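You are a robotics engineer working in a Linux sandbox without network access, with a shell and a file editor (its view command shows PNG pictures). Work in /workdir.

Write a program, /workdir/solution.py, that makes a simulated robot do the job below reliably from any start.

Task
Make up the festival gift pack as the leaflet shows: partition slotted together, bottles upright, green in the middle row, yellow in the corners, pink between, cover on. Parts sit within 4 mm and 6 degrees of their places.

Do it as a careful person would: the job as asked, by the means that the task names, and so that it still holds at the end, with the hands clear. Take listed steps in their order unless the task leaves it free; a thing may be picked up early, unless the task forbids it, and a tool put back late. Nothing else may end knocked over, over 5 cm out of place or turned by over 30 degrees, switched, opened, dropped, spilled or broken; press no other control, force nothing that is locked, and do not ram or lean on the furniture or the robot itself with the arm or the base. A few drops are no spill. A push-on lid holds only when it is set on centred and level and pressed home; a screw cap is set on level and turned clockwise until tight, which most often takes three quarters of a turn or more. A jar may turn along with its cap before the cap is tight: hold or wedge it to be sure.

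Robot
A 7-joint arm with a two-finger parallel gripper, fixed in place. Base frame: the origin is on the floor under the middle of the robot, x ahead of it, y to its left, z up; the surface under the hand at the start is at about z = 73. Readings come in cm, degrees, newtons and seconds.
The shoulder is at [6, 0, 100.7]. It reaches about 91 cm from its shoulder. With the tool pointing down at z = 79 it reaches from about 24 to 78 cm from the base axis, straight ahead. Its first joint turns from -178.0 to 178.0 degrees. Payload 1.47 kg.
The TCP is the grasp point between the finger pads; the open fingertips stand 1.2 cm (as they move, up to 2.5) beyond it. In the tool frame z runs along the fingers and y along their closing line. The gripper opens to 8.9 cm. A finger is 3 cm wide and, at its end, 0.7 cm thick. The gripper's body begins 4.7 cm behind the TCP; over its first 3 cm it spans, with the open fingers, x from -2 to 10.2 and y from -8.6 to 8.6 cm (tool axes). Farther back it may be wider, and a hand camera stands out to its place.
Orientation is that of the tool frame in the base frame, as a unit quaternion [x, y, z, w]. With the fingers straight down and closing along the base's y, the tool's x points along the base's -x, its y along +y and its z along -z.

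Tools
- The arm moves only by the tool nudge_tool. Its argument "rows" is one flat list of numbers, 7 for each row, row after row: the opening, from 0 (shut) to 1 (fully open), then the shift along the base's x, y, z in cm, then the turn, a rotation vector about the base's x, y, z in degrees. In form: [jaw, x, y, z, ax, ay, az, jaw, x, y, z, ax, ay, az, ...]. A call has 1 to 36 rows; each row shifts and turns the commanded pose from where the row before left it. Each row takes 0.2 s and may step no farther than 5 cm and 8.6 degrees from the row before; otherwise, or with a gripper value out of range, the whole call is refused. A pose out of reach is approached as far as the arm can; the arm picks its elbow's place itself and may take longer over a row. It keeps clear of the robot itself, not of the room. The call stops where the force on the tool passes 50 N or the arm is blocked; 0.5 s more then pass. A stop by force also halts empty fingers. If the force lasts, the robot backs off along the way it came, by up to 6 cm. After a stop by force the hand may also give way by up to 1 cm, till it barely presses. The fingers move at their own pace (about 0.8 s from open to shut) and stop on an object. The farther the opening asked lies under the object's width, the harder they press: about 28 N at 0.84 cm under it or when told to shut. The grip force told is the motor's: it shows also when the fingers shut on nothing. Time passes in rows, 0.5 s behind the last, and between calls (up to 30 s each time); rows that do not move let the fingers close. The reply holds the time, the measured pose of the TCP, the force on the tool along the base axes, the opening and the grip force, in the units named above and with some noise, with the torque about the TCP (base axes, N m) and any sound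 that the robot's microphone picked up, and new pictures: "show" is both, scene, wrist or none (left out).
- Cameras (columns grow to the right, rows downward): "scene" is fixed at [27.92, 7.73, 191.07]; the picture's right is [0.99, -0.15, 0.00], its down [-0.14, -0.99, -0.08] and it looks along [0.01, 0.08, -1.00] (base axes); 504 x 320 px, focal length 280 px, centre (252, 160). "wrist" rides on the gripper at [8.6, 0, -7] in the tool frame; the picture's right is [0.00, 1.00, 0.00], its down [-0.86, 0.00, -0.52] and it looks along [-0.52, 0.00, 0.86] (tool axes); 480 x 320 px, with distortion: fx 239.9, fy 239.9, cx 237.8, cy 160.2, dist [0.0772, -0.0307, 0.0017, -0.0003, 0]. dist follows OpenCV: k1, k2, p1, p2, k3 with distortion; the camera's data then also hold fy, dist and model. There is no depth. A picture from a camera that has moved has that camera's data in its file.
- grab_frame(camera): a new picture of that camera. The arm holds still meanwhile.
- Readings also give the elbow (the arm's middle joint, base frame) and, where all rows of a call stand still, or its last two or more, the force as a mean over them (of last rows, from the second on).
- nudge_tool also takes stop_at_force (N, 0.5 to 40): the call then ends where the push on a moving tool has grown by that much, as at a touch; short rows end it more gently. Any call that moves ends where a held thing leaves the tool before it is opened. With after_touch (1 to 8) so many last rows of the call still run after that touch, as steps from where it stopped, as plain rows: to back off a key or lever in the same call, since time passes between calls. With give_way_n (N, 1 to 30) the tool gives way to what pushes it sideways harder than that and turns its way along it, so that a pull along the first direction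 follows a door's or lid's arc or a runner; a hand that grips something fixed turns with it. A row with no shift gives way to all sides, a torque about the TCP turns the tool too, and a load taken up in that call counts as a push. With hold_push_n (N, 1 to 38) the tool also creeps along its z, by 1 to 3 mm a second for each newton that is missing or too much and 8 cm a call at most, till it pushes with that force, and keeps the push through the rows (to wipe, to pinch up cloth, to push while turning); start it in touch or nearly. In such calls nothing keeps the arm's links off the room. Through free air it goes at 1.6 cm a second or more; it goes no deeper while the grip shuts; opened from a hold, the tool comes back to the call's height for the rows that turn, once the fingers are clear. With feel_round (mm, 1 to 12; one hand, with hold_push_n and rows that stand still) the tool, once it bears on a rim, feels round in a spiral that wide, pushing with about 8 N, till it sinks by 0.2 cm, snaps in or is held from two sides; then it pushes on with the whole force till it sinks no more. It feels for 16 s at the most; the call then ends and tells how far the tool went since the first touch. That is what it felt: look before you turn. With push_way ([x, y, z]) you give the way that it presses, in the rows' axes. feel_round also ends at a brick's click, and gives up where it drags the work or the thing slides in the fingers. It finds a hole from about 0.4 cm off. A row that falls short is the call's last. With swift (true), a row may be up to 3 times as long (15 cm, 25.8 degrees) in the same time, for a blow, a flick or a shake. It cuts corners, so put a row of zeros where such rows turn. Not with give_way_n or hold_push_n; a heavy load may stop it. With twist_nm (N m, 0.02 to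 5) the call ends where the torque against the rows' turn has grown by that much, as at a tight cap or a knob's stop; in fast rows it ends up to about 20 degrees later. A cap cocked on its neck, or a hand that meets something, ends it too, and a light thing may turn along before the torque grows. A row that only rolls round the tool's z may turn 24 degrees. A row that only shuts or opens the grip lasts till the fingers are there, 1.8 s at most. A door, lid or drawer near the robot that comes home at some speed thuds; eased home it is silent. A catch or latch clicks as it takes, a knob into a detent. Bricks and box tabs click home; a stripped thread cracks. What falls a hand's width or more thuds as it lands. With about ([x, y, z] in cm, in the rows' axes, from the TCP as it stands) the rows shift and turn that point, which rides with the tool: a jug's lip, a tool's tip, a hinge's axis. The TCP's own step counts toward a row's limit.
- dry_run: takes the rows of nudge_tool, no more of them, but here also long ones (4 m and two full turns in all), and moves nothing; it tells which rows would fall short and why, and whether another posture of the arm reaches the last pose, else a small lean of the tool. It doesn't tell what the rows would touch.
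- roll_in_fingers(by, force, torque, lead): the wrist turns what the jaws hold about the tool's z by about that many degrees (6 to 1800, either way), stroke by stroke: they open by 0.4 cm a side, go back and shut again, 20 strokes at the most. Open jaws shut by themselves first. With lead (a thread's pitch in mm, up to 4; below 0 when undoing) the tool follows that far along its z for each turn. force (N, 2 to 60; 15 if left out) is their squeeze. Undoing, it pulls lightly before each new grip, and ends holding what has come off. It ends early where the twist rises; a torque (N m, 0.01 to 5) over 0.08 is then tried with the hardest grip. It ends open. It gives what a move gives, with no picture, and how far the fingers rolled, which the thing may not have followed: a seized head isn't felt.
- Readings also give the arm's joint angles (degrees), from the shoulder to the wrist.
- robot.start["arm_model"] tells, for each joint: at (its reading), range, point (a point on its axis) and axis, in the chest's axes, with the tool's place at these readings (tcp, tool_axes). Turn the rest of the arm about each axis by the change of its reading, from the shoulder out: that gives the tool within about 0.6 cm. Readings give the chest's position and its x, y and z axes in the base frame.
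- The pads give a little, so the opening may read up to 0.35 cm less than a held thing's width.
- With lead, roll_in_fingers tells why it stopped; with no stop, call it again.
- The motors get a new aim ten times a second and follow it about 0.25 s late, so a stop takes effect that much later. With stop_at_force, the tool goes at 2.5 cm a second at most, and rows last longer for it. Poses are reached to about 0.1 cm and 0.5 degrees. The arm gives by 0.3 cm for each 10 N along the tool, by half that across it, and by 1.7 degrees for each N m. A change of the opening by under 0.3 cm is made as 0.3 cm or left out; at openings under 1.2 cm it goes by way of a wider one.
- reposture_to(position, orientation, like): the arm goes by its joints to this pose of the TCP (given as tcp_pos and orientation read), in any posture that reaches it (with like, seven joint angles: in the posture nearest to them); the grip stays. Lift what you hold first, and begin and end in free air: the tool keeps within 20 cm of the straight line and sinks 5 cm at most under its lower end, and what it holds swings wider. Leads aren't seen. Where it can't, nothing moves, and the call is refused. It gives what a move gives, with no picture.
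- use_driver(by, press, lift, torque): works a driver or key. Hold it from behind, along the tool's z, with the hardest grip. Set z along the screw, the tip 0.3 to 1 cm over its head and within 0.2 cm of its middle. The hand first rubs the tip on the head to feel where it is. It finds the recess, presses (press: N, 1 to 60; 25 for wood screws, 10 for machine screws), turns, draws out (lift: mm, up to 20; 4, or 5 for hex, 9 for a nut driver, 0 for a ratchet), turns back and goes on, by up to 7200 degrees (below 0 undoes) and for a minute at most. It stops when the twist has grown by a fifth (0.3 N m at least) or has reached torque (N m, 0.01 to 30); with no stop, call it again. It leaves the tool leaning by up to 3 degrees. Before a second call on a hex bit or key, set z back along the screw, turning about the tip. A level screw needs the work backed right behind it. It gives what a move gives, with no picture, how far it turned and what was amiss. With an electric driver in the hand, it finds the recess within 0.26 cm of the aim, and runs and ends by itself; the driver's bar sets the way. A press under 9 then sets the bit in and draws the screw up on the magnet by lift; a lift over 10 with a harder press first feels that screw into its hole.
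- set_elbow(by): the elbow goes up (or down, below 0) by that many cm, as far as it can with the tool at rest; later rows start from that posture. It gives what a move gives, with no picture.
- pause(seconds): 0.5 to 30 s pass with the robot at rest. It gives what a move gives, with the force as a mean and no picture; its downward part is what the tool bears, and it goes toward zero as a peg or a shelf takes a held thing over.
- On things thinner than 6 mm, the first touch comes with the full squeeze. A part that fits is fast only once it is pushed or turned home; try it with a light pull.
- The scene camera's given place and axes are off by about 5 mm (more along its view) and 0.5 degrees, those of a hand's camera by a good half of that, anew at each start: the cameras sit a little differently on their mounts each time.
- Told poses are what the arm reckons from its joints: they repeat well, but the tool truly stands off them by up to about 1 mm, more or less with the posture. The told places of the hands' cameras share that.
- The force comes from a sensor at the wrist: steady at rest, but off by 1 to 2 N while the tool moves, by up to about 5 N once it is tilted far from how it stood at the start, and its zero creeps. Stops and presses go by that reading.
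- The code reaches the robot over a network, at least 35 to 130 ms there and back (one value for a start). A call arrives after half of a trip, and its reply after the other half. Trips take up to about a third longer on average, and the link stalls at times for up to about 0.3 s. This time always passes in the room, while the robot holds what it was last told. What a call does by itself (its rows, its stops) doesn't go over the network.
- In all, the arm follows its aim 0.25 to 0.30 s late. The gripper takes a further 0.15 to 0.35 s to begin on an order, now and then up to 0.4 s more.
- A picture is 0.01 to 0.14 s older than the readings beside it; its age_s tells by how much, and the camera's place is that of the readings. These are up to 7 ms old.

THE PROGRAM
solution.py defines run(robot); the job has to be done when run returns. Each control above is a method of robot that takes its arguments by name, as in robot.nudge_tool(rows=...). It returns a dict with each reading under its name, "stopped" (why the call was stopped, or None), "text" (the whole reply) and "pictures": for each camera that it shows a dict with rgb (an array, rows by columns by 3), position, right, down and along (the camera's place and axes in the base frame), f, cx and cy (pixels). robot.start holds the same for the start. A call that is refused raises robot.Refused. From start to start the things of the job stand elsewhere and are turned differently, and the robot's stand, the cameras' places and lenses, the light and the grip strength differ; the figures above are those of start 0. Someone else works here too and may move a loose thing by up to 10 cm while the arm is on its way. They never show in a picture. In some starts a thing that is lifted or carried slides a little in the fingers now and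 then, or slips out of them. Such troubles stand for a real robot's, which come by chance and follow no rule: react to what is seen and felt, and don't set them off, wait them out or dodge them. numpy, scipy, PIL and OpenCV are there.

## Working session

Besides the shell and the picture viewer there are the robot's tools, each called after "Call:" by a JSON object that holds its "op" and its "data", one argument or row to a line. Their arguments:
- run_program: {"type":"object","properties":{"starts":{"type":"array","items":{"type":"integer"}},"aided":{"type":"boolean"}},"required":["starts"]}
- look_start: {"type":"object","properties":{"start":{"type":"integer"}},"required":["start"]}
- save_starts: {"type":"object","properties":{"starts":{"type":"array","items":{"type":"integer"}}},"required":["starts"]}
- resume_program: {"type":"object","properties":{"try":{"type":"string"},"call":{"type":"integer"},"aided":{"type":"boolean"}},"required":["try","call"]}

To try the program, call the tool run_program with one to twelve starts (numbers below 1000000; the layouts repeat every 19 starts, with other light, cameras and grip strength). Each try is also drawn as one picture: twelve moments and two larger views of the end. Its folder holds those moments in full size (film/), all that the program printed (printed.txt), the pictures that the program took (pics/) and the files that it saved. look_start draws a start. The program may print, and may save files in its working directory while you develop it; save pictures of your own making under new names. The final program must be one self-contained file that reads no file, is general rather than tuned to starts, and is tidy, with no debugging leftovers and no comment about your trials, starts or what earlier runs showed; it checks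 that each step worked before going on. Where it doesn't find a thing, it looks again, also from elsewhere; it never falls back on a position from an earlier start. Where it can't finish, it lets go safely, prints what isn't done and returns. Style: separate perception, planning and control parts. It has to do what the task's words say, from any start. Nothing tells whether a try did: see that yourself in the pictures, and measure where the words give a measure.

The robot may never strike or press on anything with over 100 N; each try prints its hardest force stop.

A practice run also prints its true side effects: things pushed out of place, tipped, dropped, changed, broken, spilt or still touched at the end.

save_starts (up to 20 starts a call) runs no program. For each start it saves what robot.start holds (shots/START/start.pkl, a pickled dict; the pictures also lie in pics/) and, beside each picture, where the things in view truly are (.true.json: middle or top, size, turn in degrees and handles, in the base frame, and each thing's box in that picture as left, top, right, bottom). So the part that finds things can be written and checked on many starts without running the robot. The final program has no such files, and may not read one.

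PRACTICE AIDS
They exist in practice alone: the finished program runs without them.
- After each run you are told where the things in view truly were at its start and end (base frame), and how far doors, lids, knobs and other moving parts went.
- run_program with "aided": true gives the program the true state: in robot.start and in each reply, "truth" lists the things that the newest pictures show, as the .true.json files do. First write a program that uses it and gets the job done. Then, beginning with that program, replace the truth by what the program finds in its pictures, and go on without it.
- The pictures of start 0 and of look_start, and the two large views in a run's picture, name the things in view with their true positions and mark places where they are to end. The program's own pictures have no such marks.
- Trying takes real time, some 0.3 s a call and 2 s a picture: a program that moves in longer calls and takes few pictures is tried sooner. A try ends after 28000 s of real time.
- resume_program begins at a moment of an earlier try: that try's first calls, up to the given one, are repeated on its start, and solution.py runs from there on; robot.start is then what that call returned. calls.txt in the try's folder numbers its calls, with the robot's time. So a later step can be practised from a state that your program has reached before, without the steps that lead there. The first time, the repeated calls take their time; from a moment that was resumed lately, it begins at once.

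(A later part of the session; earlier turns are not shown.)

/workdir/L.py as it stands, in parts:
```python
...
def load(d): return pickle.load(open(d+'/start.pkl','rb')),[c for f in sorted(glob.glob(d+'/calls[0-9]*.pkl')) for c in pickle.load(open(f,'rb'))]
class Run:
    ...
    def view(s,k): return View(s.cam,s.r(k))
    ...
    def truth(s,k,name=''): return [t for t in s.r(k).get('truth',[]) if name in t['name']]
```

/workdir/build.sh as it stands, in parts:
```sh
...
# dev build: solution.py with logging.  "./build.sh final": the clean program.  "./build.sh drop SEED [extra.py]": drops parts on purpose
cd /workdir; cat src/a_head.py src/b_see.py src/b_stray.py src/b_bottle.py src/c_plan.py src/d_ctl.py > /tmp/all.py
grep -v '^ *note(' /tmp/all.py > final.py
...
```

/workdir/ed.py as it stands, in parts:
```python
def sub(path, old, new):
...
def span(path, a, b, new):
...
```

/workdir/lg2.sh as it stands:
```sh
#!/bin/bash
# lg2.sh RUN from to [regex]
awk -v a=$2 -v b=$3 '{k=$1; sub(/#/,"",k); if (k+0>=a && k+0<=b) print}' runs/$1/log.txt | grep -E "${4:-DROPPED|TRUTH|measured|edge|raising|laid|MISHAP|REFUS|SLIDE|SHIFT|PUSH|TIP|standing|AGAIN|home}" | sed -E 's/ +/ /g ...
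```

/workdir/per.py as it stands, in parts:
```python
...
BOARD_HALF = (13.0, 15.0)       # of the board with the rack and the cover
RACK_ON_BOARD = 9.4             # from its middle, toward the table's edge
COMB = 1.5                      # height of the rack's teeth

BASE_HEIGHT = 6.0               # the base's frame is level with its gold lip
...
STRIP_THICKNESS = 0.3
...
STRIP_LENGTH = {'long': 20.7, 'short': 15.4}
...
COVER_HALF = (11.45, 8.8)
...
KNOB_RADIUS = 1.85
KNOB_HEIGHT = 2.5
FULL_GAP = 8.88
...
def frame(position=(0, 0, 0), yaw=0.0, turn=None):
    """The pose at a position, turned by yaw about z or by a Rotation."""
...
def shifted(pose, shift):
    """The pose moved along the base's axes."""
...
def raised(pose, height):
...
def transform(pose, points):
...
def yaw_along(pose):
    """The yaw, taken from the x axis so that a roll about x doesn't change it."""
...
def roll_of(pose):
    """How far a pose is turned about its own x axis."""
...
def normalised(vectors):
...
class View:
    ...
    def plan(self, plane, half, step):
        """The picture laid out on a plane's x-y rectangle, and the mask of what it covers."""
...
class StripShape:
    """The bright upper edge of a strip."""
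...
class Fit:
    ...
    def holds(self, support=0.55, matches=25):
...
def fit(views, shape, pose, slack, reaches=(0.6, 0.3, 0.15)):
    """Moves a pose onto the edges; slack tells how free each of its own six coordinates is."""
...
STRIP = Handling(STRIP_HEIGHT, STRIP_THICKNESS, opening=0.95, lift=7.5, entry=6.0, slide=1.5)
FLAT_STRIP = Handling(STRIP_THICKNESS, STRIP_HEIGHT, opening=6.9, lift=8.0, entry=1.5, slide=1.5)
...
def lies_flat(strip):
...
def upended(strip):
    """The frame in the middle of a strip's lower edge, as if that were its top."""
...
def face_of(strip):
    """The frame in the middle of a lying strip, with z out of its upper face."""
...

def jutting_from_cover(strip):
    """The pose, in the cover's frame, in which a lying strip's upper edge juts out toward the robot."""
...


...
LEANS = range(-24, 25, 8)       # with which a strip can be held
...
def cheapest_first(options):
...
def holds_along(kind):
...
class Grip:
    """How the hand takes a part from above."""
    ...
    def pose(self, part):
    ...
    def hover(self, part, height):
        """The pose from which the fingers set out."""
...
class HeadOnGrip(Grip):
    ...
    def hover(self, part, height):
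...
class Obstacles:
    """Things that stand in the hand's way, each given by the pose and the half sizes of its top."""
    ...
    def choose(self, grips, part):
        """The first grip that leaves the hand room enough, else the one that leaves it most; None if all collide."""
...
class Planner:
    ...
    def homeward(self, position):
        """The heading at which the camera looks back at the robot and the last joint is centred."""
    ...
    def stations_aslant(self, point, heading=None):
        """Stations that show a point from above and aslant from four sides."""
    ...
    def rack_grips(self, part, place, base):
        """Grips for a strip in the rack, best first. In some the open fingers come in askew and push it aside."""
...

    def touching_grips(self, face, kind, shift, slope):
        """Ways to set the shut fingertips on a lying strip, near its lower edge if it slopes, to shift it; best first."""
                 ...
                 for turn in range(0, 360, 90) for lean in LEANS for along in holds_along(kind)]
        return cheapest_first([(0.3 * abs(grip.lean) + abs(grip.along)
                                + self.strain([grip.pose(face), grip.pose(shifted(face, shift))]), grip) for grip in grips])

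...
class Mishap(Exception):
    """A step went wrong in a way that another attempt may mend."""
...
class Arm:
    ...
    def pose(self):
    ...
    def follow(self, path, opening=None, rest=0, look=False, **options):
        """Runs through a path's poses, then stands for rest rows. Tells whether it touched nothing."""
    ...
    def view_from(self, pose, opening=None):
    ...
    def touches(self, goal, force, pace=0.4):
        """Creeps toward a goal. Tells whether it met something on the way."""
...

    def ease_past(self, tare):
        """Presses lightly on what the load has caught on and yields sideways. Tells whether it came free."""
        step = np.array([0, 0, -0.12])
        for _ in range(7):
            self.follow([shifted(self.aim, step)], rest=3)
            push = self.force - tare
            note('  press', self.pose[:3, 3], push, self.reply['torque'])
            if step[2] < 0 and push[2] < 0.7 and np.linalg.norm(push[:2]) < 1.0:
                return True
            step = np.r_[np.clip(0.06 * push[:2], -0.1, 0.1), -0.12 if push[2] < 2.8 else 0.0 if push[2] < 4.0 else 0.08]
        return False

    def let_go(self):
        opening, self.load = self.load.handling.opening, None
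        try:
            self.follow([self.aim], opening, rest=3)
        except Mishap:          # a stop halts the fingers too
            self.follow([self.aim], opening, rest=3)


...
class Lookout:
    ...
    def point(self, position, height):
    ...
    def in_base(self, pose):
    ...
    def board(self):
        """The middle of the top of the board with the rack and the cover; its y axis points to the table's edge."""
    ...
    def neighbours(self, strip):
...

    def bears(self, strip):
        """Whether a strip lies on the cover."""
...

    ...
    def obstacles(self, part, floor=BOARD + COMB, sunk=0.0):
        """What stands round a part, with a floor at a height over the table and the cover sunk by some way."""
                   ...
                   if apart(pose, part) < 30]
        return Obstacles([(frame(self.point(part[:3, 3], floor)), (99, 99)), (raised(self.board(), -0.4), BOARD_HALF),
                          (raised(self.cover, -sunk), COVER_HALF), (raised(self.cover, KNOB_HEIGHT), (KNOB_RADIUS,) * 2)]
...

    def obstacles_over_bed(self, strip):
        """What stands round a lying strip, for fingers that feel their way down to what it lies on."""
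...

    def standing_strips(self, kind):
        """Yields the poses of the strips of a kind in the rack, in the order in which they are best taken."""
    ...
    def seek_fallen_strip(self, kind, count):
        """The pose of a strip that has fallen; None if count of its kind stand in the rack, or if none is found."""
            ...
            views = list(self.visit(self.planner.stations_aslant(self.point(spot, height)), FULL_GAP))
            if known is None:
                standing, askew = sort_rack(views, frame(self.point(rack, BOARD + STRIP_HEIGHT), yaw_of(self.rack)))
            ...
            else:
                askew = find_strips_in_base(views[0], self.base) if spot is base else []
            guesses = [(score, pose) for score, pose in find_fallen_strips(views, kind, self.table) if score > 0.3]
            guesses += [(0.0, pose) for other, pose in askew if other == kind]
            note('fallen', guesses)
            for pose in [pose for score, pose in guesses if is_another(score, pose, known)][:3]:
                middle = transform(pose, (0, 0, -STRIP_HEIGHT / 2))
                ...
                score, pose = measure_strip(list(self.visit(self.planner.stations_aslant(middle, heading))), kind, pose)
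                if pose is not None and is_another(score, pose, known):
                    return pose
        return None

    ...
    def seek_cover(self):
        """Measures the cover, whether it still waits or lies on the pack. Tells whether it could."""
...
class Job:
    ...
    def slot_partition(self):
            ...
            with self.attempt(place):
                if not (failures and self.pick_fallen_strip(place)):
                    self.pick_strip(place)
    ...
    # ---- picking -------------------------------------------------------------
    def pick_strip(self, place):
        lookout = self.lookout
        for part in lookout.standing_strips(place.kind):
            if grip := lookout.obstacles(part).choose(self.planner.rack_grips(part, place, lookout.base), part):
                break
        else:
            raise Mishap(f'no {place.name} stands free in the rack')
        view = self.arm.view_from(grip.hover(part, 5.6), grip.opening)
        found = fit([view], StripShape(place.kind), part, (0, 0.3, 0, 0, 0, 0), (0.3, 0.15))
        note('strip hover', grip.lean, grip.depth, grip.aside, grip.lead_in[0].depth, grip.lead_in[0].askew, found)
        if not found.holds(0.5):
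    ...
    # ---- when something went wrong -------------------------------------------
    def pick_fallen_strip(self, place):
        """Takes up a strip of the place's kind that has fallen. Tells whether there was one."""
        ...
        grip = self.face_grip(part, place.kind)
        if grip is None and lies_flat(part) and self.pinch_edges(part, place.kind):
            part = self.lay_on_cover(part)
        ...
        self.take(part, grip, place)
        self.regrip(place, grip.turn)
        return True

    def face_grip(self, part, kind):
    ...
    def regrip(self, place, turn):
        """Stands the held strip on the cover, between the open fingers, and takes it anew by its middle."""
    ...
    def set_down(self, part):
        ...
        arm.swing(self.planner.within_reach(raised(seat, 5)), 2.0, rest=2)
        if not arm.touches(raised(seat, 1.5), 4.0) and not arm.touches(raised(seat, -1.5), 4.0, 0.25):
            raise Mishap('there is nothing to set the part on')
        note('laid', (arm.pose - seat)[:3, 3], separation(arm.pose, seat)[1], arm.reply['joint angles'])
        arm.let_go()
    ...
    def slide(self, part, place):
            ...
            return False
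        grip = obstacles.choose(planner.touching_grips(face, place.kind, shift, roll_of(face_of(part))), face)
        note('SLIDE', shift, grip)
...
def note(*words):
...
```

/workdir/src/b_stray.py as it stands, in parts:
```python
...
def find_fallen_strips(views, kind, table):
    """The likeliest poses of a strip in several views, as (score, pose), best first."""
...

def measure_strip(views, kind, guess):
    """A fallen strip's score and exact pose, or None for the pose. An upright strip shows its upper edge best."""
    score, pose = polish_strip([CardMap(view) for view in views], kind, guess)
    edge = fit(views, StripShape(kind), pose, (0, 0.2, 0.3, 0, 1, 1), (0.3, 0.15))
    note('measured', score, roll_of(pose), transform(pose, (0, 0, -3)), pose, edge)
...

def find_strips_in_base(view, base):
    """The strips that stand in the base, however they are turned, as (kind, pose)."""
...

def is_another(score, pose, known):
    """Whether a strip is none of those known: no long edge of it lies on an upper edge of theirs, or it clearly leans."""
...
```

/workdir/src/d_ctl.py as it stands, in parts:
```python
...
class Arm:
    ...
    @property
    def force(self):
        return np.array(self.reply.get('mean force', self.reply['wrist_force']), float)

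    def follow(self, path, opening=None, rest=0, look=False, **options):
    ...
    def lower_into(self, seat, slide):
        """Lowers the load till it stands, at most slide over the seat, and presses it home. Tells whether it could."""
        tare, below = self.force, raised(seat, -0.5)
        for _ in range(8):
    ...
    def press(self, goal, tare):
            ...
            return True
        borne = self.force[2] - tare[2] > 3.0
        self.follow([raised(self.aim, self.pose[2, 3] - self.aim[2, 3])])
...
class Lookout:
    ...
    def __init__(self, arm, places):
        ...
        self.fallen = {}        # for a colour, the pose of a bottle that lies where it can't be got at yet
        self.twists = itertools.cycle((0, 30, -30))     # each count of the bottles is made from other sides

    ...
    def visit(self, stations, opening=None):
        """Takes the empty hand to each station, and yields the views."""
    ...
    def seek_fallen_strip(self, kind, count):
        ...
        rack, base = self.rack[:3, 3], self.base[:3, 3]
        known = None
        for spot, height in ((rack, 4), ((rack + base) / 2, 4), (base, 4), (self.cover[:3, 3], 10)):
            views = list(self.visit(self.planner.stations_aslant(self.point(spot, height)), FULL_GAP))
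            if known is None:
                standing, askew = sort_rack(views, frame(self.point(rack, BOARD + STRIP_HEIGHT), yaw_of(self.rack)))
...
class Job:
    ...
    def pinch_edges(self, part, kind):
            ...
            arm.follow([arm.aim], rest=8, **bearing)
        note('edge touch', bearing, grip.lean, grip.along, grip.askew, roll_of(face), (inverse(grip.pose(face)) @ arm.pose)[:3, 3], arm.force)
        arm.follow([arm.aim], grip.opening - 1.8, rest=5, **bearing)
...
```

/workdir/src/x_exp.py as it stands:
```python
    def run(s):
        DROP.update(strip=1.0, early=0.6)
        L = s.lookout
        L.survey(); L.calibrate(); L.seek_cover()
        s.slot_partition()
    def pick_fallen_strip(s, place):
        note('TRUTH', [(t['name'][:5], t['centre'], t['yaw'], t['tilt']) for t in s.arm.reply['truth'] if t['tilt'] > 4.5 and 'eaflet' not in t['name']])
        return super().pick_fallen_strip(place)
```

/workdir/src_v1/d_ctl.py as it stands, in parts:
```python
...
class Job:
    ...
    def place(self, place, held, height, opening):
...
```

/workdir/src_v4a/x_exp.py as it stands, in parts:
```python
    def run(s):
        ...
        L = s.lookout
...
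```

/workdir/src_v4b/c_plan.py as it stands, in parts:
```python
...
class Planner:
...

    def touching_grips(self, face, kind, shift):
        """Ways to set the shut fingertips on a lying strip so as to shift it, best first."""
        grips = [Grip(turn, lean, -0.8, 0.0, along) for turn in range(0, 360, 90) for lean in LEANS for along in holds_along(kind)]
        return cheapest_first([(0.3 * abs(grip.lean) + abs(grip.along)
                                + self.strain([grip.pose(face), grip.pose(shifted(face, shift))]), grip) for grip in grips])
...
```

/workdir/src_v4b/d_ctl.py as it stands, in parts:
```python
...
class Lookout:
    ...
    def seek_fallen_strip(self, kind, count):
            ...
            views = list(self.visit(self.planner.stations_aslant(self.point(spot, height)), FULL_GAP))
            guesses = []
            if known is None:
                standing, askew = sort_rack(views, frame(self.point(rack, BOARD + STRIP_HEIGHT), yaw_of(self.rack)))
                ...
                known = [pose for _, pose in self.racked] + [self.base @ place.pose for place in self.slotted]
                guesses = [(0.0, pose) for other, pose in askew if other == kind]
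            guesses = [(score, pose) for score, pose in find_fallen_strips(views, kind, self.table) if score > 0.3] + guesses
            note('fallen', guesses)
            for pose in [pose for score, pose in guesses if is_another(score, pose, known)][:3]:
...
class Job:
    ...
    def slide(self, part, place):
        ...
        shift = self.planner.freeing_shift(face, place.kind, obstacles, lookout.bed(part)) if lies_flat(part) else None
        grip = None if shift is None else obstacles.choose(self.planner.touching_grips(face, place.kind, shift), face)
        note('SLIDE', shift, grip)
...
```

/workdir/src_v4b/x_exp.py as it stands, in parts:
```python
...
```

```bash
cd /workdir && ./lg2.sh 047_start12 66 100 'press|down' 130 | head -17; echo; cat > t95.py <<'E'
import re,glob
n=0
for f in sorted(glob.glob('runs/0[34]*/log.txt')):
    L=open(f).read().split('\n'); out=[]; ag=0
    for l in L:
        if ' down ' in l and not out: first=l
        if '  press' in l: out.append(l)
        if ' home ' in l or 'does not go' in l:
            if out: last=l
        if ' inspect ' in l or ' cells ' in l:
            if out and ('long' in l or 'short' in l): print(f[5:-8],l.split()[2],re.sub(' +',' ',first),len(out),'HOME' if 'home' in last else 'JAM',re.sub(' +',' ',out[0].split(']',1)[1]))
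            out=[]
E
python t95.py | cut -c1-150 | head -20
```

```text
#68 down [ 0.01 -0.02 5.15]
#69 press [34.3 49.63 85.75] [-0.26 0.54 1.02] (0.02 -0.23 0.00)
#70 press [34.3 49.66 85.72] [-1.11 0. 2.49] (0.07 -0.29 -0.02)
#71 press [34.28 49.66 85.67] [-0.7 0.05 3.67] (0.07 -0.38 -0.03)
#72 press [34.28 49.66 85.67] [-0.44 0.19 3.56] (0.07 -0.39 -0.03)
#73 press [34.28 49.66 85.66] [-0.4 0.22 3.47] (0.09 -0.36 -0.02)
#74 press [34.28 49.66 85.66] [-0.37 0.23 3.4 ] (0.08 -0.37 -0.02)
#75 press [34.28 49.66 85.65] [-0.33 0.25 3.33] (0.08 -0.36 -0.02)
#80 down [0.02 0.02 4.99]
#81 press [34.35 49.68 85.53] [-0.11 -0.18 1. ] (0.11 -0.17 0.03)
#82 press [34.34 49.68 85.5 ] [-0.73 -0.5 2.15] (0.09 -0.24 0.00)
#83 press [34.31 49.62 85.46] [0.22 0.5 2.48] (0.18 -0.31 0.06)
#84 press [34.26 49.67 85.33] [-1.7 -0.7 4.18] (0.11 -0.37 -0.01)
#85 press [34.22 49.67 85.31] [0.9 0.21 2.43] (0.14 -0.42 -0.01)
#86 press [34.2 49.63 85.25] [-0.4 -0.09 3.43] (0.12 -0.38 0.00)
#87 press [34.2 49.62 85.24] [-0.28 -0.07 3.25] (0.11 -0.36 0.00)
#92 down [0. 0.07 4.85]

030_start11 long #167 down [0.07 0.03 5.01] 2 HOME  [-1.46 -0.08 1.97] (0.01 -0.16 0.00)
030_start6 long #98 down [ 0.02 -0.08 5.04] 3 HOME  [-0.96 -1.16 1.54] (0.15 -0.11 -0.03)
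030_start7 long #69 down [ 0.02 -0.08 5.02] 3 HOME  [-1.46 -1.21 1.37] (0.04 0.00 0.00)
032_start11 short #195 down [0.02 0.03 5.17] 11 HOME  [-0.22 -0.6 2.31] (0.17 0.00 0.03)
032_start11 short #270 down [0.04 0.05 5.12] 1 HOME  [0.11 0.45 0.46] (0.02 -0.01 0.01)
032_start4 long #87 down [0. 0.02 5. ] 2 HOME  [-0.91 -1.14 1.88] (0.10 -0.14 0.00)
032_start4 long #179 down [ 0.02 -0.11 4.99] 1 HOME  [-0.26 -0.24 -0.19] (0.10 -0.11 0.01)
032_start6 long #102 down [-0.01 0.02 4.98] 3 HOME  [-1.02 -1.18 2.01] (0.11 -0.04 0.00)
032_start7 long #69 down [-0.04 0.03 5.08] 4 HOME  [-0.49 -0.47 0.94] (-0.08 0.12 0.01)
032_start7 long #183 down [0.1 0.05 5.18] 26 HOME  [-0.52 0.03 1.61] (0.12 0.03 0.01)
032_start7 short #273 down [0.05 0.04 5.02] 1 HOME  [ 0.12 -0.01 -0.46] (-0.02 0.22 -0.01)
033_start40 short #94 down [-0.01 0.03 4.63] 1 HOME  [-0.32 -0.38 0.29] (0.06 0.06 -0.02)
033_start43 long #30 down [0.07 0.03 5.01] 2 HOME  [-1.2 -1.24 1.52] (0.10 -0.11 -0.01)
033_start43 long #53 down [-0.01 -0.06 5. ] 4 HOME  [-0.03 -0.15 0.86] (-0.01 -0.01 -0.01)
033_start48 long #30 down [0.01 0.03 4.89] 2 HOME  [ 1.68 -1.5 1.99] (0.11 -0.01 -0.04)
033_start50 long #30 down [0.03 0.03 4.95] 1 HOME  [-0.52 -0.08 0.08] (-0.02 0.07 0.01)
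039_start10 long #30 down [-0.04 0.07 5.02] 4 HOME  [ 0.65 -0.42 1.2 ] (0.13 0.04 -0.02)
039_start3 long #67 down [ 0.09 -0.02 5.05] 5 HOME  [ 0.21 -3.25 1.47] (0.03 0.05 0.02)
039_start7 short #70 down [ 0.09 -0.02 5. ] 2 HOME  [ 1.49 -1.64 1.33] (-0.07 0.05 -0.03)
040_start58 long #50 down [0. 0. 4.93] 1 HOME  [-0.05 -0.06 0.11] (0.00 0.00 0.00)
```

```bash
cd /workdir && echo S16; ./lg2.sh 047_start16 76 300 'DROPPED|TRUTH|edge|SLIDE|SHIFT|laid|MISHAP|resync' 120 | head -36; echo S14; ./lg2.sh 047_start14 185 270 'TRUTH|edge|SLIDE|SHIFT|PUSH|TIP' 120 | head -9; echo S12; ./lg2.sh 047_start12 222 300 'TRUTH|standing|fallen|measured|strips|rack' 200 | head -14
```

```text
S16
#94 DROPPED 7 (35.96 53.71 95.46)
#94 MISHAP the part slipped out of the fingers
#102 TRUTH ((long (34.50 57.50 73.10) -128.00 90))
#125 SHIFT COVER 4.74
#134 MISHAP the fingers could not take the fallen strip as it lay
#142 TRUTH ((long (34.50 57.50 73.10) -128.00 90))
#158 SLIDE [ 2.77 -1.16 0. ] Grip(turn=0, lean=0, depth=-0.8, opening=0.0, along=(0.0), aside=-1.6, askew=0.0, lead_in=(
#163 MISHAP the fingers could not take the fallen strip as it lay
#171 TRUTH ((long (35.30 57.30 73.10) -128.00 90))
#187 SLIDE [ 3.55 -2.76 0. ] Grip(turn=0, lean=0, depth=-0.8, opening=0.0, along=(0.0), aside=-1.6, askew=0.0, lead_in=(
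#192 resync 0.82
#192 MISHAP the fingers could not take the fallen strip as it lay
#193 resync 0.86
#201 TRUTH ((long (35.40 57.40 73.10) -128.00 90))
#217 SLIDE [ 3.56 -2.75 0. ] Grip(turn=0, lean=0, depth=-0.8, opening=0.0, along=(0.0), aside=0.0, askew=0.0, lead_in=()
#222 resync 1.00
#222 MISHAP the fingers could not take the fallen strip as it lay
#223 resync 0.84
#231 TRUTH ((long (36.40 56.80 73.10) -129.00 90))
#253 edge touch {'hold_push_n': 4.0} 8 -9.45 -2.62 2.62 [ 0.11 -0.01 0.16] [-0.61 -2.89 3.35]
#254 resync 0.30
#254 edges 6.00 [ 0.28 -1.65 4.16] [ 0.25 -0.02 -0.08]
#257 resync 0.57
#259 MISHAP there is nothing to set the part on
#273 TRUTH ((long (36.30 56.80 73.10) -129.00 90))
#295 edge touch {'hold_push_n': 4.0} 8 -9.45 -3.40 3.40 [ 0.17 -0.01 0.1 ] [-0.59 -2.65 3.06]
#296 resync 0.30
#296 edges 6.00 [1.25 0.27 3.96] [ 0.34 -0.06 -0.1 ]
#299 resync 0.55
S14
#209 TRUTH ((short (-2.50 65.80 74.50) -52.00 116))
#230 edge touch {'hold_push_n': 4.0} 8 -6.80 7.35 -28.35 [ 0.13 -0.02 -0.04] [-0.09 -1.1 3.58]
#231 edges 5.21 [ 0.66 -0.2 4.84] [ 0.19 0.21 -0.38]
#232 SLIDE [-4.46 -0.63 0. ] Grip(turn=180, lean=0, depth=-0.8, opening=0.0, along=(0.0), aside=1.6, askew=0.0, lead_in=
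#244 TRUTH ((short (-2.80 65.60 73.60) -52.00 98))
#259 SLIDE [-1.67 -4.18 0. ] Grip(turn=0, lean=0, depth=-0.8, opening=0.0, along=(0.0), aside=-1.6, askew=0.0, lead_in=(
S12
#225 TRUTH ((long (14.50 70.30 76.80) -43.00 5))
#233 rack short sup 1.00 n 386
#233 rack short sup 0.99 n 375
#233 rack short sup 0.80 n 302
#233 rack long sup 0.95 n 444
#233 rack short sup 0.13 n 43
#233 standing 1 short short short long
#236 strips ((short <[10.02 65.12 79.94] yaw -46.0 tilt 0.0>) (short <[ 8.44 63.45 79.94] yaw -46.0 tilt 0.0>) (short <[ 6.71 61.92 79.94] yaw -46.0 tilt 0.0>) (long <[14.44 70.48 79.94] yaw -43.0 til
#238 strips ((short <[ 8.37 63.52 79.94] yaw -46.0 tilt 0.0>) (short <[10.02 65.12 79.94] yaw -46.0 tilt 0.0>) (short <[ 6.71 61.92 79.94] yaw -46.0 tilt 0.0>) (short <[12.35 72.36 79.94] yaw -43.0 ti
#239 strips ((short <[ 6.78 61.85 79.94] yaw -46.0 tilt 0.0>) (short <[10.16 64.97 79.94] yaw -46.0 tilt 0.0>) (short <[ 8.51 63.38 79.94] yaw -46.0 tilt 0.0>) (long <[14.44 70.48 79.94] yaw -43.0 til
#241 strips ((short <[ 8.37 63.38 79.94] yaw -46.0 tilt 0.0>) (short <[10.09 64.9 79.94] yaw -46.0 tilt 0.0>) (short <[ 6.78 61.71 79.94] yaw -46.0 tilt 0.0>) (long <[14.51 70.41 79.94] yaw -43.0 tilt
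#243 strips ((short <[ 9.96 65.19 79.94] yaw -46.0 tilt 0.0>) (short <[ 6.64 62. 79.94] yaw -46.0 tilt 0.0>) (short <[ 8.09 63.67 79.94] yaw -46.0 tilt 0.0>))
#244 strips ((short <[ 6.71 61.92 79.94] yaw -46.0 tilt 0.0>) (short <[ 8.44 63.59 79.94] yaw -46.0 tilt 0.0>) (short <[ 9.96 65.33 79.94] yaw -46.0 tilt 0.0>) (long <[14.44 70.48 79.94] yaw -43.0 til
#246 strips ((short <[ 6.78 61.85 79.94] yaw -46.0 tilt 0.0>) (short <[10.16 64.97 79.94] yaw -46.0 tilt 0.0>) (short <[ 8.51 63.38 79.94] yaw -46.0 tilt 0.0>) (long <[14.51 70.41 79.94] yaw -43.0 til
```

```bash
cd /workdir && cat > t96.py <<'E'
from L import *
R=Run('046_start14')
ims=[]
T=[t for t in R.truth(426) if 'cover' in t['name']][0]
for k in (426,430):
    v=R.view(k)
    plane=frame((6.6,68.4,73+2.3),-45)
    im,_=v.plan(plane,(14,11),0.05); im=(np.clip(im,0,1)*255).astype(np.uint8).copy()
    for x in range(-14,15,2): cv2.line(im,(280+x*20,0),(280+x*20,440),(0,0,255) if x else (255,0,0),1)
    for y in range(-10,11,2): cv2.line(im,(0,220+y*20),(560,220+y*20),(0,0,255) if y else (255,0,0),1)
    ims.append(im)
cv2.imwrite('v/a.png',np.hstack(ims)[...,::-1])
E
python t96.py
```

```text
(no output)
```

View /workdir/v/a.png

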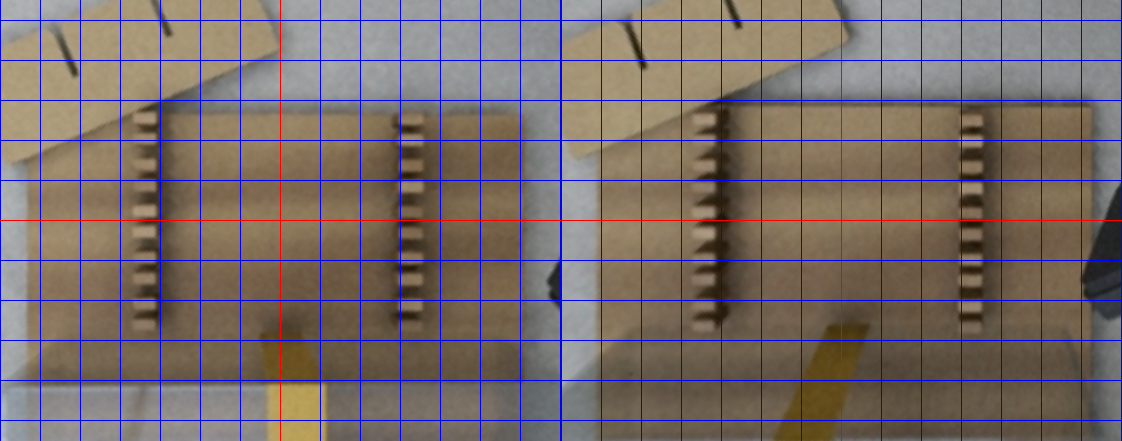

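```bash
cd /workdir && cat > e_tmp.py <<'E'
from ed import *
S='src/b_stray.py'
# upright strips with a dim face: confirmed by their upper edge
span(S,'def find_strips_in_base','def is_another(score','''def shows_strip(views, kind, score, pose):
    """Whether a candidate is worth a closer look: its face shows well, or it stands and its upper edge does."""
    if score > 0.3:
        return True
    return score > 0.12 and abs(roll_of(pose)) < 60 and fit(views, StripShape(kind), pose, EDGE_SLACK, (0.3, 0.15)).holds(0.7)


''')
sub(S,"edge = fit(views, StripShape(kind), pose, (0, 0.2, 0.3, 0, 1, 1), (0.3, 0.15))","edge = fit(views, StripShape(kind), pose, EDGE_SLACK, (0.3, 0.15))")
sub(S,'''def measure_strip(views''','''EDGE_SLACK = (0, 0.2, 0.3, 0, 1, 1)


def measure_strip(views''')
sub(D,'''            else:
                askew = find_strips_in_base(views[0], self.base) if spot is base else []
            guesses = [(score, pose) for score, pose in find_fallen_strips(views, kind, self.table) if score > 0.3]
            guesses += [(0.0, pose) for other, pose in askew if other == kind]
''','''                guesses = [(0.0, pose) for other, pose in askew if other == kind]
            guesses = [guess for guess in find_fallen_strips(views, kind, self.table) if shows_strip(views, kind, *guess)] + guesses
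''')
sub(D,'''            if known is None:''','''            guesses = []
            if known is None:''')
sub(D,'''                if pose is not None and is_another(score, pose, known):
                    return pose
''','''                if pose is not None and is_another(score, pose, known):
                    return resting(pose, self.table)
''')
sub(C,'''def jutting_from_cover(strip):''','''def resting(strip, table):
    """A strip's pose, lifted so far that neither of its long edges lies under the table's top."""
    lowest = min(strip[2, 3], upended(strip)[2, 3])
    return raised(strip, max(0.0, table + STRIP_THICKNESS / 2 - lowest))


def jutting_from_cover(strip):''')
# combs
sub(A,'''COMB = 1.5                      # height of the rack's teeth
''','''COMB = 1.5                      # height of the rack's two rows of teeth
COMB_HALF = (0.55, 5.5)
COMB_SPACING = 13.3
''')
span(D,'''        return Obstacles([(frame(self.point(part''','''    def obstacles_over_bed''','''        combs = [(self.board() @ frame((side * COMB_SPACING / 2, RACK_ON_BOARD, COMB)), COMB_HALF) for side in (1, -1)]
        return Obstacles([(frame(self.point(part[:3, 3], floor)), (99, 99)), (raised(self.board(), -0.4), BOARD_HALF),
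                          (raised(self.cover, -sunk), COVER_HALF), (raised(self.cover, KNOB_HEIGHT), (KNOB_RADIUS,) * 2)]
                         + combs + walls + bottles
                         + [(pose, (STRIP_LENGTH[kind] / 2, STRIP_THICKNESS / 2)) for kind, pose in strips])

''')
# slide: back to the middle
span(C,'''    def touching_grips''','''        return cheapest_first([(0.3 * abs(grip.lean)''','''    def touching_grips(self, face, kind, shift):
        """Ways to set the shut fingertips on a lying strip so as to shift it, best first."""
        grips = [Grip(turn, lean, -0.8, 0.0, along) for turn in range(0, 360, 90) for lean in LEANS for along in holds_along(kind)]
''')
sub(D,"planner.touching_grips(face, place.kind, shift, roll_of(face_of(part)))","planner.touching_grips(face, place.kind, shift)")
# setting down
sub(D,'''        if not arm.touches(raised(seat, 1.5), 4.0) and not arm.touches(raised(seat, -1.5), 4.0, 0.25):
            raise Mishap('there is nothing to set the part on')
''','''        if not arm.touches(raised(seat, 1.5), 4.0) and not arm.touches(raised(seat, -1.2), 4.0, 0.25):
            if arm.load.handling is not FLAT_STRIP:     # which tips in the fingers rather than push back
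                raise Mishap('there is nothing to set the part on')
''')
# a strip that stands too tight; postponing
span(D,'''    def pick_strip(self, place):''','''        view = self.arm.view_from(grip.hover(part, 5.6)''','''    def pick_strip(self, place):
        lookout, part = self.lookout, None
        for part in lookout.standing_strips(place.kind):
            if grip := lookout.obstacles(part).choose(self.planner.rack_grips(part, place, lookout.base), part):
                break
        else:
            if part is None:
                raise Mishap(f'no {place.name} stands in the rack')
            return self.recover_strip(part, place)
''')
span(D,'''    def pick_fallen_strip(self, place):''','''        if grip is None and lies_flat(part) and self.pinch''','''    def pick_fallen_strip(self, place, patient):
        """Takes up a strip of the place's kind that has fallen. Tells whether it did.

        If patient, it leaves one that is hard to get at till its like are out of the rack, and out of the way.
        """
        lookout = self.lookout
        lookout.seek_cover()
        part = lookout.seek_fallen_strip(place.kind, sum(other.kind == place.kind for other in self.to_do))
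        if part is None or patient and lookout.can_wait(part, place.kind) and not self.face_grip(part, place.kind):
            return False
        self.recover_strip(part, place)
        return True

    def recover_strip(self, part, place):
        """Takes up a strip that doesn't stand free in the rack, or else moves it to where another attempt can."""
        lookout, grip = self.lookout, self.face_grip(part, place.kind)
''')
sub(D,'''        self.regrip(place, grip.turn)
        return True
''','''        self.regrip(place, grip.turn)
''')
sub(D,"if not (failures and self.pick_fallen_strip(place)):","if not (failures and self.pick_fallen_strip(place, patient=failures == 1)):")
sub(D,'''    def bears(self, strip):''','''    def can_wait(self, strip, kind):
        """Whether a fallen strip lies clear of the base, while another of its kind stands in the rack."""
        ends = [face_of(strip) @ frame((side * STRIP_LENGTH[kind] / 2, 0, 0)) for side in (-1, 0, 1)]
        return kind in dict(self.neighbours(strip)) and not any(self.in_base(end) for end in ends)

    def bears(self, strip):''')
# lever
span(D,'''    def ease_past(self, tare):''','''    def let_go(self):''','''    def ease_past(self, tare):
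        """Presses lightly on what the load has caught on and yields sideways. Tells whether it came free."""
        step = np.array([0, 0, -0.12])
        for _ in range(7):
            self.follow([shifted(self.aim, step)], rest=3)
            push = self.force - tare
            sideways = np.linalg.norm(push[:2])
            note('  press', self.pose[:3, 3], push, self.reply['torque'])
            if step[2] < 0 and push[2] < 0.7 and sideways < 1.0:
                return True
            lever = 100 * np.cross([0, 0, 1], self.reply['torque']) / max(push[2], 2.0)
            if self.load.handling is STRIP and np.linalg.norm(lever) > 7.0 and sideways < 0.45 * push[2]:
                clear = raised(self.aim, 0.4)           # an end stands squarely on the wall: back off from that side
                self.follow([clear, shifted(clear, -0.17 * normalised(lever))])
                return True
            step = np.r_[np.clip(0.06 * push[:2], -0.1, 0.1), -0.12 if push[2] < 2.8 else 0.0 if push[2] < 4.0 else 0.08]
        return False

''')
E
python e_tmp.py && sed -i 's/def pick_fallen_strip(s, place):/def pick_fallen_strip(s, place, patient):/; s/super().pick_fallen_strip(place)/super().pick_fallen_strip(place, patient)/' src/x_exp.py && ./build.sh drop 21 src/x_exp.py && cat > t97.py <<'E'
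from L import *
for n,k,kind in (('046_start6',59,'long'),('047_start6',59,'long'),('047_start6',124,'long'),('047_start12',44,'long')):
    R=Run(n); views=[R.view(j) for j in range(k-4,k+1)]
    print(n,[(t['centre'],t['yaw'],t['tilt']) for t in R.truth(k,'long') if t['tilt']>4])
    for s,p in find_fallen_strips(views,kind,73.0):
        if shows_strip(views,kind,s,p): print('   ',round(s,2),transform(p,(0,0,-3)),round(yaw_along(p)),round(roll_of(p)))
E
python t97.py
```

```text
046_start6 [([29.6, 41.4, 76.8], -131.0, 10)]
    0.19 [28.84 42.1  77.37] -131 -16
047_start6 [([29.8, 41.1, 79.3], -128.0, 15)]
047_start6 [([29.9, 41.0, 79.3], -128.0, 15)]
    0.25 [29.63 41.38 79.6 ] 52 14
047_start12 [([14.2, 64.6, 78.0], -50.0, 29)]
    0.51 [14.21 64.69 78.09] -50 -30
    0.39 [10.81 68.68 77.88] 130 31
    0.38 [13.68 64.32 78.  ] 130 52
    0.36 [13.45 64.11 79.01] 129 88
    0.33 [10.26 68.28 78.09] 130 51
    0.32 [ 9.91 68.17 79.2 ] 130 91
    0.32 [13.33 63.94 81.05] 131 114
    0.3 [12.08 69.84 76.74] -52 55
```

```bash
cd /workdir && cat > e_tmp.py <<'E'
from ed import *
sub(D,'''    def force(self):
        return np.array(self.reply.get('mean force', self.reply['wrist_force']), float)
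''','''    def wrench(self):
        """The force on the tool and the torque about it."""
        return np.array([self.reply.get('mean force', self.reply['wrist_force']), self.reply['torque']], float)
''')
sub(D,"tare, below = self.force, raised(seat, -0.5)","tare, below = self.wrench, raised(seat, -0.5)")
sub(D,"borne = self.force[2] - tare[2] > 3.0","borne = (self.wrench - tare)[0, 2] > 3.0")
sub(D,"            push = self.force - tare\n","            push, torque = self.wrench - tare\n")
sub(D,"np.cross([0, 0, 1], self.reply['torque'])","np.cross([0, 0, 1], torque)")
sub(D,"push, self.reply['torque'])","push, torque)")
s=open(D).read().replace('arm.force','arm.wrench[0]'); open(D,'w').write(s)
sub(D,'''        known = None
        for spot, height in ((rack, 4), ((rack + base) / 2, 4), (base, 4), (self.cover[:3, 3], 10)):
            views = list(self.visit(self.planner.stations_aslant(self.point(spot, height)), FULL_GAP))
''','''        known, twist = None, next(self.twists)
        for spot, height in ((rack, 4), ((rack + base) / 2, 4), (base, 4), (self.cover[:3, 3], 10)):
            stations = self.planner.stations_aslant(self.point(spot, height), self.planner.homeward(spot) + twist / 2)
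            views = list(self.visit(stations, FULL_GAP))
''')
sub(D,"# each count of the bottles is made from other sides","# each search is made from other sides")
E
python e_tmp.py && grep -n 'force\b' src/d_ctl.py | grep -v stop_at | head; ./build.sh drop 21 src/x_exp.py
```

```text
52:        """The force on the tool and the torque about it."""
53:        return np.array([self.reply.get('mean force', self.reply['wrist_force']), self.reply['torque']], float)
134:    def touches(self, goal, force, pace=0.4):
```

Call:
{"op": "run_program", "data": {
  "starts": [1,12,14,16],
  "aided": true
}}

```text
start 1: the program ran to its end; ended at 1235 s after 508 calls; force stops 0; side effects: none; picture: runs/048_start1/film.png
truly, at the start (base frame, cm): gift pack base middle [30.6, 48.5, 76.0], turned -130.0 degrees; gift pack cover middle [13.9, 79.0, 79.5], turned -44.0 degrees; long partition strip middle [4.9, 69.5, 76.8], turned -44.0 degrees; long partition strip middle [6.5, 71.2, 76.8], turned -44.0 degrees; short partition strip middle [0.1, 64.5, 76.8], turned -44.0 degrees; short partition strip middle [1.7, 66.2, 76.8], turned -44.0 degrees; short partition strip middle [3.3, 67.9, 76.8], turned -44.0 degrees; mango sherbet bottle middle [45.9, 14.9, 80.0], turned 66.0 degrees; rose sherbet bottle middle [52.5, 8.5, 80.0], turned -124.0 degrees; rose sherbet bottle middle [56.8, 13.4, 80.0], turned 39.0 degrees; mango sherbet bottle middle [51.8, 19.7, 80.0], turned 48.0 degrees; khus sherbet bottle middle [40.9, 21.2, 80.0], turned 12.0 degrees; khus sherbet bottle middle [46.8, 25.9, 80.0], turned 57.0 degrees; khus sherbet bottle middle [52.8, 30.6, 80.0], turned 39.0 degrees; khus sherbet bottle middle [58.7, 35.4, 80.0], turned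 21.0 degrees; mango sherbet bottle middle [57.8, 24.4, 80.0], turned 30.0 degrees
truly, at the end (base frame, cm): gift pack base middle [30.5, 48.4, 76.0], turned -130.0 degrees; gift pack cover middle [18.5, 81.6, 79.5], turned -37.0 degrees; long partition strip middle [28.5, 50.2, 76.8], turned -130.0 degrees; long partition strip middle [32.5, 46.8, 76.8], turned -130.0 degrees; short partition strip middle [30.5, 48.5, 76.8], turned -40.0 degrees; short partition strip middle [8.3, 69.8, 76.8], turned -29.0 degrees; short partition strip middle [11.1, 72.6, 75.3], turned -37.0 degrees; mango sherbet bottle middle [45.9, 14.9, 80.0], turned 66.0 degrees; rose sherbet bottle middle [52.5, 8.5, 80.0], turned -124.0 degrees; rose sherbet bottle middle [56.8, 13.4, 80.0], turned 39.0 degrees; mango sherbet bottle middle [51.8, 19.7, 80.0], turned 48.0 degrees; khus sherbet bottle middle [40.9, 21.2, 80.0], turned 12.0 degrees; khus sherbet bottle middle [46.8, 25.9, 80.0], turned 57.0 degrees; khus sherbet bottle middle [52.8, 30.6, 80.0], turned 39.0 degrees; khus sherbet bottle middle [58.7, 35.4, 80.0], turned 21.0 degrees; mango sherbet bottle middle [57.8, 24.4, 80.0], turned 30.0 degrees
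long strip: the part slipped out of the fingers
long strip: the part slipped out of the fingers
long strip: the fingers could not take the fallen strip as it lay
short strip: the part slipped out of the fingers
short strip: the part slipped out of the fingers
short strip: the fingers met something on their way down
short strip: the part does not sit right in the fingers
short strip: the fingers did not get hold of the part
short strip: the fingers met something on their way down
short strip: the fingers met something on their way down
short strip: the fingers met something on their way down
short strip: the fingers met something on their way down
short strip: the fingers met something on their way down
short strip: the fingers did not get hold of the part
Stopped: the partition could not be slotted together.
Not put in place: short strip, short strip, green bottle, green bottle, green bottle, green bottle, pink bottle, pink bottle, pink bottle, pink bottle, yellow bottle, yellow bottle, yellow bottle, yellow bottle, cover

start 12: the program ran to its end; ended at 742 s after 305 calls; force stops 0; side effects: none; picture: runs/048_start12/film.png
truly, at the start (base frame, cm): gift pack base middle [35.6, 47.2, 76.0], turned -163.0 degrees; gift pack cover middle [21.2, 74.5, 79.5], turned -50.0 degrees; long partition strip middle [11.2, 66.1, 76.8], turned -50.0 degrees; long partition strip middle [13.0, 67.5, 76.8], turned -50.0 degrees; short partition strip middle [5.9, 61.6, 76.8], turned -50.0 degrees; short partition strip middle [7.7, 63.1, 76.8], turned -50.0 degrees; short partition strip middle [9.4, 64.6, 76.8], turned -50.0 degrees; mango sherbet bottle middle [45.9, 17.7, 80.0], turned 81.0 degrees; rose sherbet bottle middle [52.4, 10.6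, 80.0], turned -129.0 degrees; rose sherbet bottle middle [58.4, 17.2, 80.0], turned 38.0 degrees; mango sherbet bottle middle [53.5, 23.5, 80.0], turned 47.0 degrees; khus sherbet bottle middle [42.6, 25.1, 80.0], turned 11.0 degrees; khus sherbet bottle middle [48.6, 29.8, 80.0], turned 56.0 degrees; khus sherbet bottle middle [54.6, 34.5, 80.0], turned 38.0 degrees; khus sherbet bottle middle [60.6, 39.1, 80.0], turned 20.0 degrees; mango sherbet bottle middle [59.5, 28.2, 80.0], turned 29.0 degrees
truly, at the end (base frame, cm): gift pack base middle [35.6, 47.2, 76.0], turned -163.0 degrees; gift pack cover middle [20.6, 73.7, 79.5], turned -51.0 degrees; long partition strip middle [34.8, 49.7, 76.8], turned -163.0 degrees; long partition strip middle [36.3, 44.7, 76.8], turned -163.0 degrees; short partition strip middle [35.6, 47.2, 76.8], turned -73.0 degrees; short partition strip middle [40.7, 48.7, 76.8], turned 106.0 degrees; short partition strip middle [30.5, 45.7, 76.8], turned -73.0 degrees; mango sherbet bottle middle [45.9, 17.7, 80.0], turned 81.0 degrees; rose sherbet bottle middle [52.4, 10.6, 80.0], turned -129.0 degrees; rose sherbet bottle middle [58.4, 17.2, 80.0], turned 38.0 degrees; mango sherbet bottle middle [53.5, 23.5, 80.0], turned 47.0 degrees; khus sherbet bottle middle [42.6, 25.1, 80.0], turned 11.0 degrees; khus sherbet bottle middle [48.6, 29.8, 80.0], turned 56.0 degrees; khus sherbet bottle middle [54.6, 34.5, 80.0], turned 38.0 degrees; khus sherbet bottle middle [60.6, 39.1, 80.0], turned 20.0 degrees; mango sherbet bottle middle [59.5, 28.2, 80.0], turned 29.0 degrees
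long strip: the part slipped out of the fingers
long strip: the part slipped out of the fingers
long strip: the fingers could not take the fallen strip as it lay
short strip: the part slipped out of the fingers
short strip: the part slipped out of the fingers
short strip: the part slipped out of the fingers
The gift pack is made up.

start 14: the program ran to its end; ended at 635 s after 282 calls; force stops 0; side effects: none; picture: runs/048_start14/film.png
truly, at the start (base frame, cm): gift pack base middle [39.4, 47.6, 76.0], turned 153.0 degrees; gift pack cover middle [16.1, 77.6, 79.5], turned -48.0 degrees; long partition strip middle [6.4, 68.8, 76.8], turned -48.0 degrees; long partition strip middle [8.1, 70.3, 76.8], turned -48.0 degrees; short partition strip middle [1.3, 64.1, 76.8], turned -48.0 degrees; short partition strip middle [3.0, 65.7, 76.8], turned -48.0 degrees; short partition strip middle [4.7, 67.2, 76.8], turned -48.0 degrees; mango sherbet bottle middle [49.8, 14.3, 80.0], turned 70.0 degrees; rose sherbet bottle middle [56.0, 9.8, 80.0], turned -131.0 degrees; rose sherbet bottle middle [60.9, 13.7, 80.0], turned 43.0 degrees; mango sherbet bottle middle [55.4, 19.5, 80.0], turned 52.0 degrees; khus sherbet bottle middle [44.3, 20.1, 80.0], turned 16.0 degrees; khus sherbet bottle middle [49.9, 25.3, 80.0], turned 61.0 degrees; khus sherbet bottle middle [55.4, 30.5, 80.0], turned 43.0 degrees; khus sherbet bottle middle [60.9, 35.8, 80.0], turned 25.0 degrees; mango sherbet bottle middle [60.9, 24.7, 80.0], turned 34.0 degrees
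truly, at the end (base frame, cm): gift pack base middle [39.4, 47.6, 76.0], turned 153.0 degrees; gift pack cover middle [16.7, 79.3, 79.5], turned -41.0 degrees; long partition strip middle [40.6, 50.0, 76.8], turned 153.0 degrees; long partition strip middle [38.2, 45.3, 76.8], turned 153.0 degrees; short partition strip middle [39.4, 47.6, 76.8], turned -117.0 degrees; short partition strip middle [44.1, 45.3, 76.8], turned -117.0 degrees; short partition strip middle [34.6, 50.0, 76.8], turned -117.0 degrees; mango sherbet bottle middle [49.8, 14.3, 80.0], turned 70.0 degrees; rose sherbet bottle middle [56.0, 9.8, 80.0], turned -131.0 degrees; rose sherbet bottle middle [60.9, 13.7, 80.0], turned 43.0 degrees; mango sherbet bottle middle [55.4, 19.5, 80.0], turned 52.0 degrees; khus sherbet bottle middle [44.3, 20.1, 80.0], turned 16.0 degrees; khus sherbet bottle middle [49.9, 25.3, 80.0], turned 61.0 degrees; khus sherbet bottle middle [55.4, 30.5, 80.0], turned 43.0 degrees; khus sherbet bottle middle [60.9, 35.8, 80.0], turned 25.0 degrees; mango sherbet bottle middle [60.9, 24.7, 80.0], turned 34.0 degrees
long strip: the part slipped out of the fingers
long strip: the part slipped out of the fingers
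short strip: the part slipped out of the fingers
short strip: the part slipped out of the fingers
short strip: the part slipped out of the fingers
The gift pack is made up.

start 16: the program ran to its end; ended at 1164 s after 469 calls; force stops 0; side effects: none; picture: runs/048_start16/film.png
truly, at the start (base frame, cm): gift pack base middle [41.6, 45.8, 76.0], turned -127.0 degrees; gift pack cover middle [25.9, 74.5, 79.5], turned -48.0 degrees; long partition strip middle [16.1, 65.8, 76.8], turned -48.0 degrees; long partition strip middle [17.8, 67.3, 76.8], turned -48.0 degrees; short partition strip middle [10.9, 61.2, 76.8], turned -48.0 degrees; short partition strip middle [12.7, 62.7, 76.8], turned -48.0 degrees; short partition strip middle [14.4, 64.2, 76.8], turned -48.0 degrees; mango sherbet bottle middle [53.6, 21.4, 80.0], turned 58.0 degrees; rose sherbet bottle middle [57.6, 13.1, 80.0], turned -70.0 degrees; rose sherbet bottle middle [64.3, 18.5, 80.0], turned 31.0 degrees; mango sherbet bottle middle [60.1, 25.3, 80.0], turned 40.0 degrees; khus sherbet bottle middle [49.5, 28.2, 80.0], turned 4.0 degrees; khus sherbet bottle middle [55.9, 32.2, 80.0], turned 49.0 degrees; khus sherbet bottle middle [62.4, 36.1, 80.0], turned 31.0 degrees; khus sherbet bottle middle [68.9, 40.1, 80.0], turned 13.0 degrees; mango sherbet bottle middle [66.6, 29.3, 80.0], turned 22.0 degrees
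truly, at the end (base frame, cm): gift pack base middle [42.5, 45.1, 76.0], turned -131.0 degrees; gift pack cover middle [22.3, 77.5, 79.5], turned -50.0 degrees; long partition strip middle [40.5, 46.9, 76.8], turned -131.0 degrees; long partition strip middle [44.5, 43.4, 76.8], turned 48.0 degrees; short partition strip middle [46.0, 49.1, 76.8], turned 138.0 degrees; short partition strip middle [42.5, 45.1, 76.8], turned 138.0 degrees; short partition strip middle [39.0, 41.1, 76.8], turned 138.0 degrees; mango sherbet bottle middle [53.6, 21.4, 80.0], turned 58.0 degrees; rose sherbet bottle middle [57.6, 13.1, 80.0], turned -70.0 degrees; rose sherbet bottle middle [64.3, 18.5, 80.0], turned 31.0 degrees; mango sherbet bottle middle [60.1, 25.3, 80.0], turned 40.0 degrees; khus sherbet bottle middle [49.5, 28.2, 80.0], turned 4.0 degrees; khus sherbet bottle middle [55.9, 32.2, 80.0], turned 49.0 degrees; khus sherbet bottle middle [62.4, 36.1, 80.0], turned 31.0 degrees; khus sherbet bottle middle [68.9, 40.1, 80.0], turned 13.0 degrees; mango sherbet bottle middle [66.6, 29.3, 80.0], turned 22.0 degrees
long strip: the part slipped out of the fingers
long strip: the part slipped out of the fingers
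long strip: the fingers could not take the fallen strip as it lay
long strip: the fingers could not take the fallen strip as it lay
short strip: the part slipped out of the fingers
short strip: the part slipped out of the fingers
short strip: the arm fell short of its aim
short strip: the fingers could not take the fallen strip as it lay
short strip: no short strip stands in the rack
short strip: the part slipped out of the fingers
The gift pack is made up.
```

```bash
cd /workdir && ./lg2.sh 048_start1 180 400 'DROPPED|TRUTH|raising|laid|MISHAP|gripped|standing|TIP|PUSH|SHIFT|SLIDE|edge|strip hover' 150 | head -34; cp -r src src_v4c
```

```text
#183 TRUTH ((short (0.70 65.60 78.00) -44.00 29))
#191 standing 3 short
#198 raising <[ 1.53 66.73 80.52] yaw 136.4 tilt 30.6> 30.64 lean 24 depth 0.75 askew -10.64 along -6.80 1.21
#203 gripped 0.35 [6.55 0.29 4.72]
#207 laid [ 0.01 0.09 -0.25] 0.38 (75.90 39.30 2.40 77.20 24.20 53.10 -71.60)
#210 gripped 0.29 [0.71 0.05 0.83]
#228 strip hover 0 1.70 0 1.70 0 sup 0.92 n 68
#232 gripped 0.29 [-0.01 -0.07 0.81]
#234 DROPPED 11 (1.00 66.81 94.87)
#234 MISHAP the part slipped out of the fingers
#242 TRUTH ((short (2.20 67.60 78.00) -43.00 28))
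#250 standing 2 
#267 strip hover 8 1.70 0 1.70 0 sup 0.68 n 50
#269 MISHAP the fingers met something on their way down
#277 TRUTH ((short (2.20 67.60 78.00) -43.00 28))
#285 standing 2 
#292 raising <[ 2.92 68.74 80.52] yaw -43.2 tilt 30.2> -30.21 lean 24 depth 1.70 askew 20.21 along 0.00 1.80
#297 gripped 1.09 [0.59 0.52 0.99]
#298 MISHAP the part does not sit right in the fingers
#310 TRUTH ((short (4.40 65.00 77.70) -35.00 7) (short (8.00 67.60 75.40) -42.00 119))
#318 standing 2 
#325 TIP Grip(turn=180, lean=24, depth=0.75, opening=0.95, along=(-2.71), aside=0.0, askew=(0.0), lead_in=())
#330 gripped 0.00 [ 2.74 -0.18 2.84]
#331 MISHAP the fingers did not get hold of the part
#339 TRUTH ((short (9.40 69.70 75.40) -38.00 118))
#347 standing 2 
#354 TIP Grip(turn=180, lean=8, depth=0.75, opening=1.76, along=(2.72), aside=-0.55, askew=40.21, lead_in=())
#359 MISHAP the fingers met something on their way down
#367 TRUTH ((short (9.80 70.40 75.40) -39.00 117))
#375 standing 2 
#382 TIP Grip(turn=0, lean=0, depth=0.75, opening=1.61, along=(0.0), aside=0.48, askew=-41.55, lead_in=())
#387 MISHAP the fingers met something on their way down
#395 TRUTH ((short (9.90 70.70 75.40) -39.00 116))
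```

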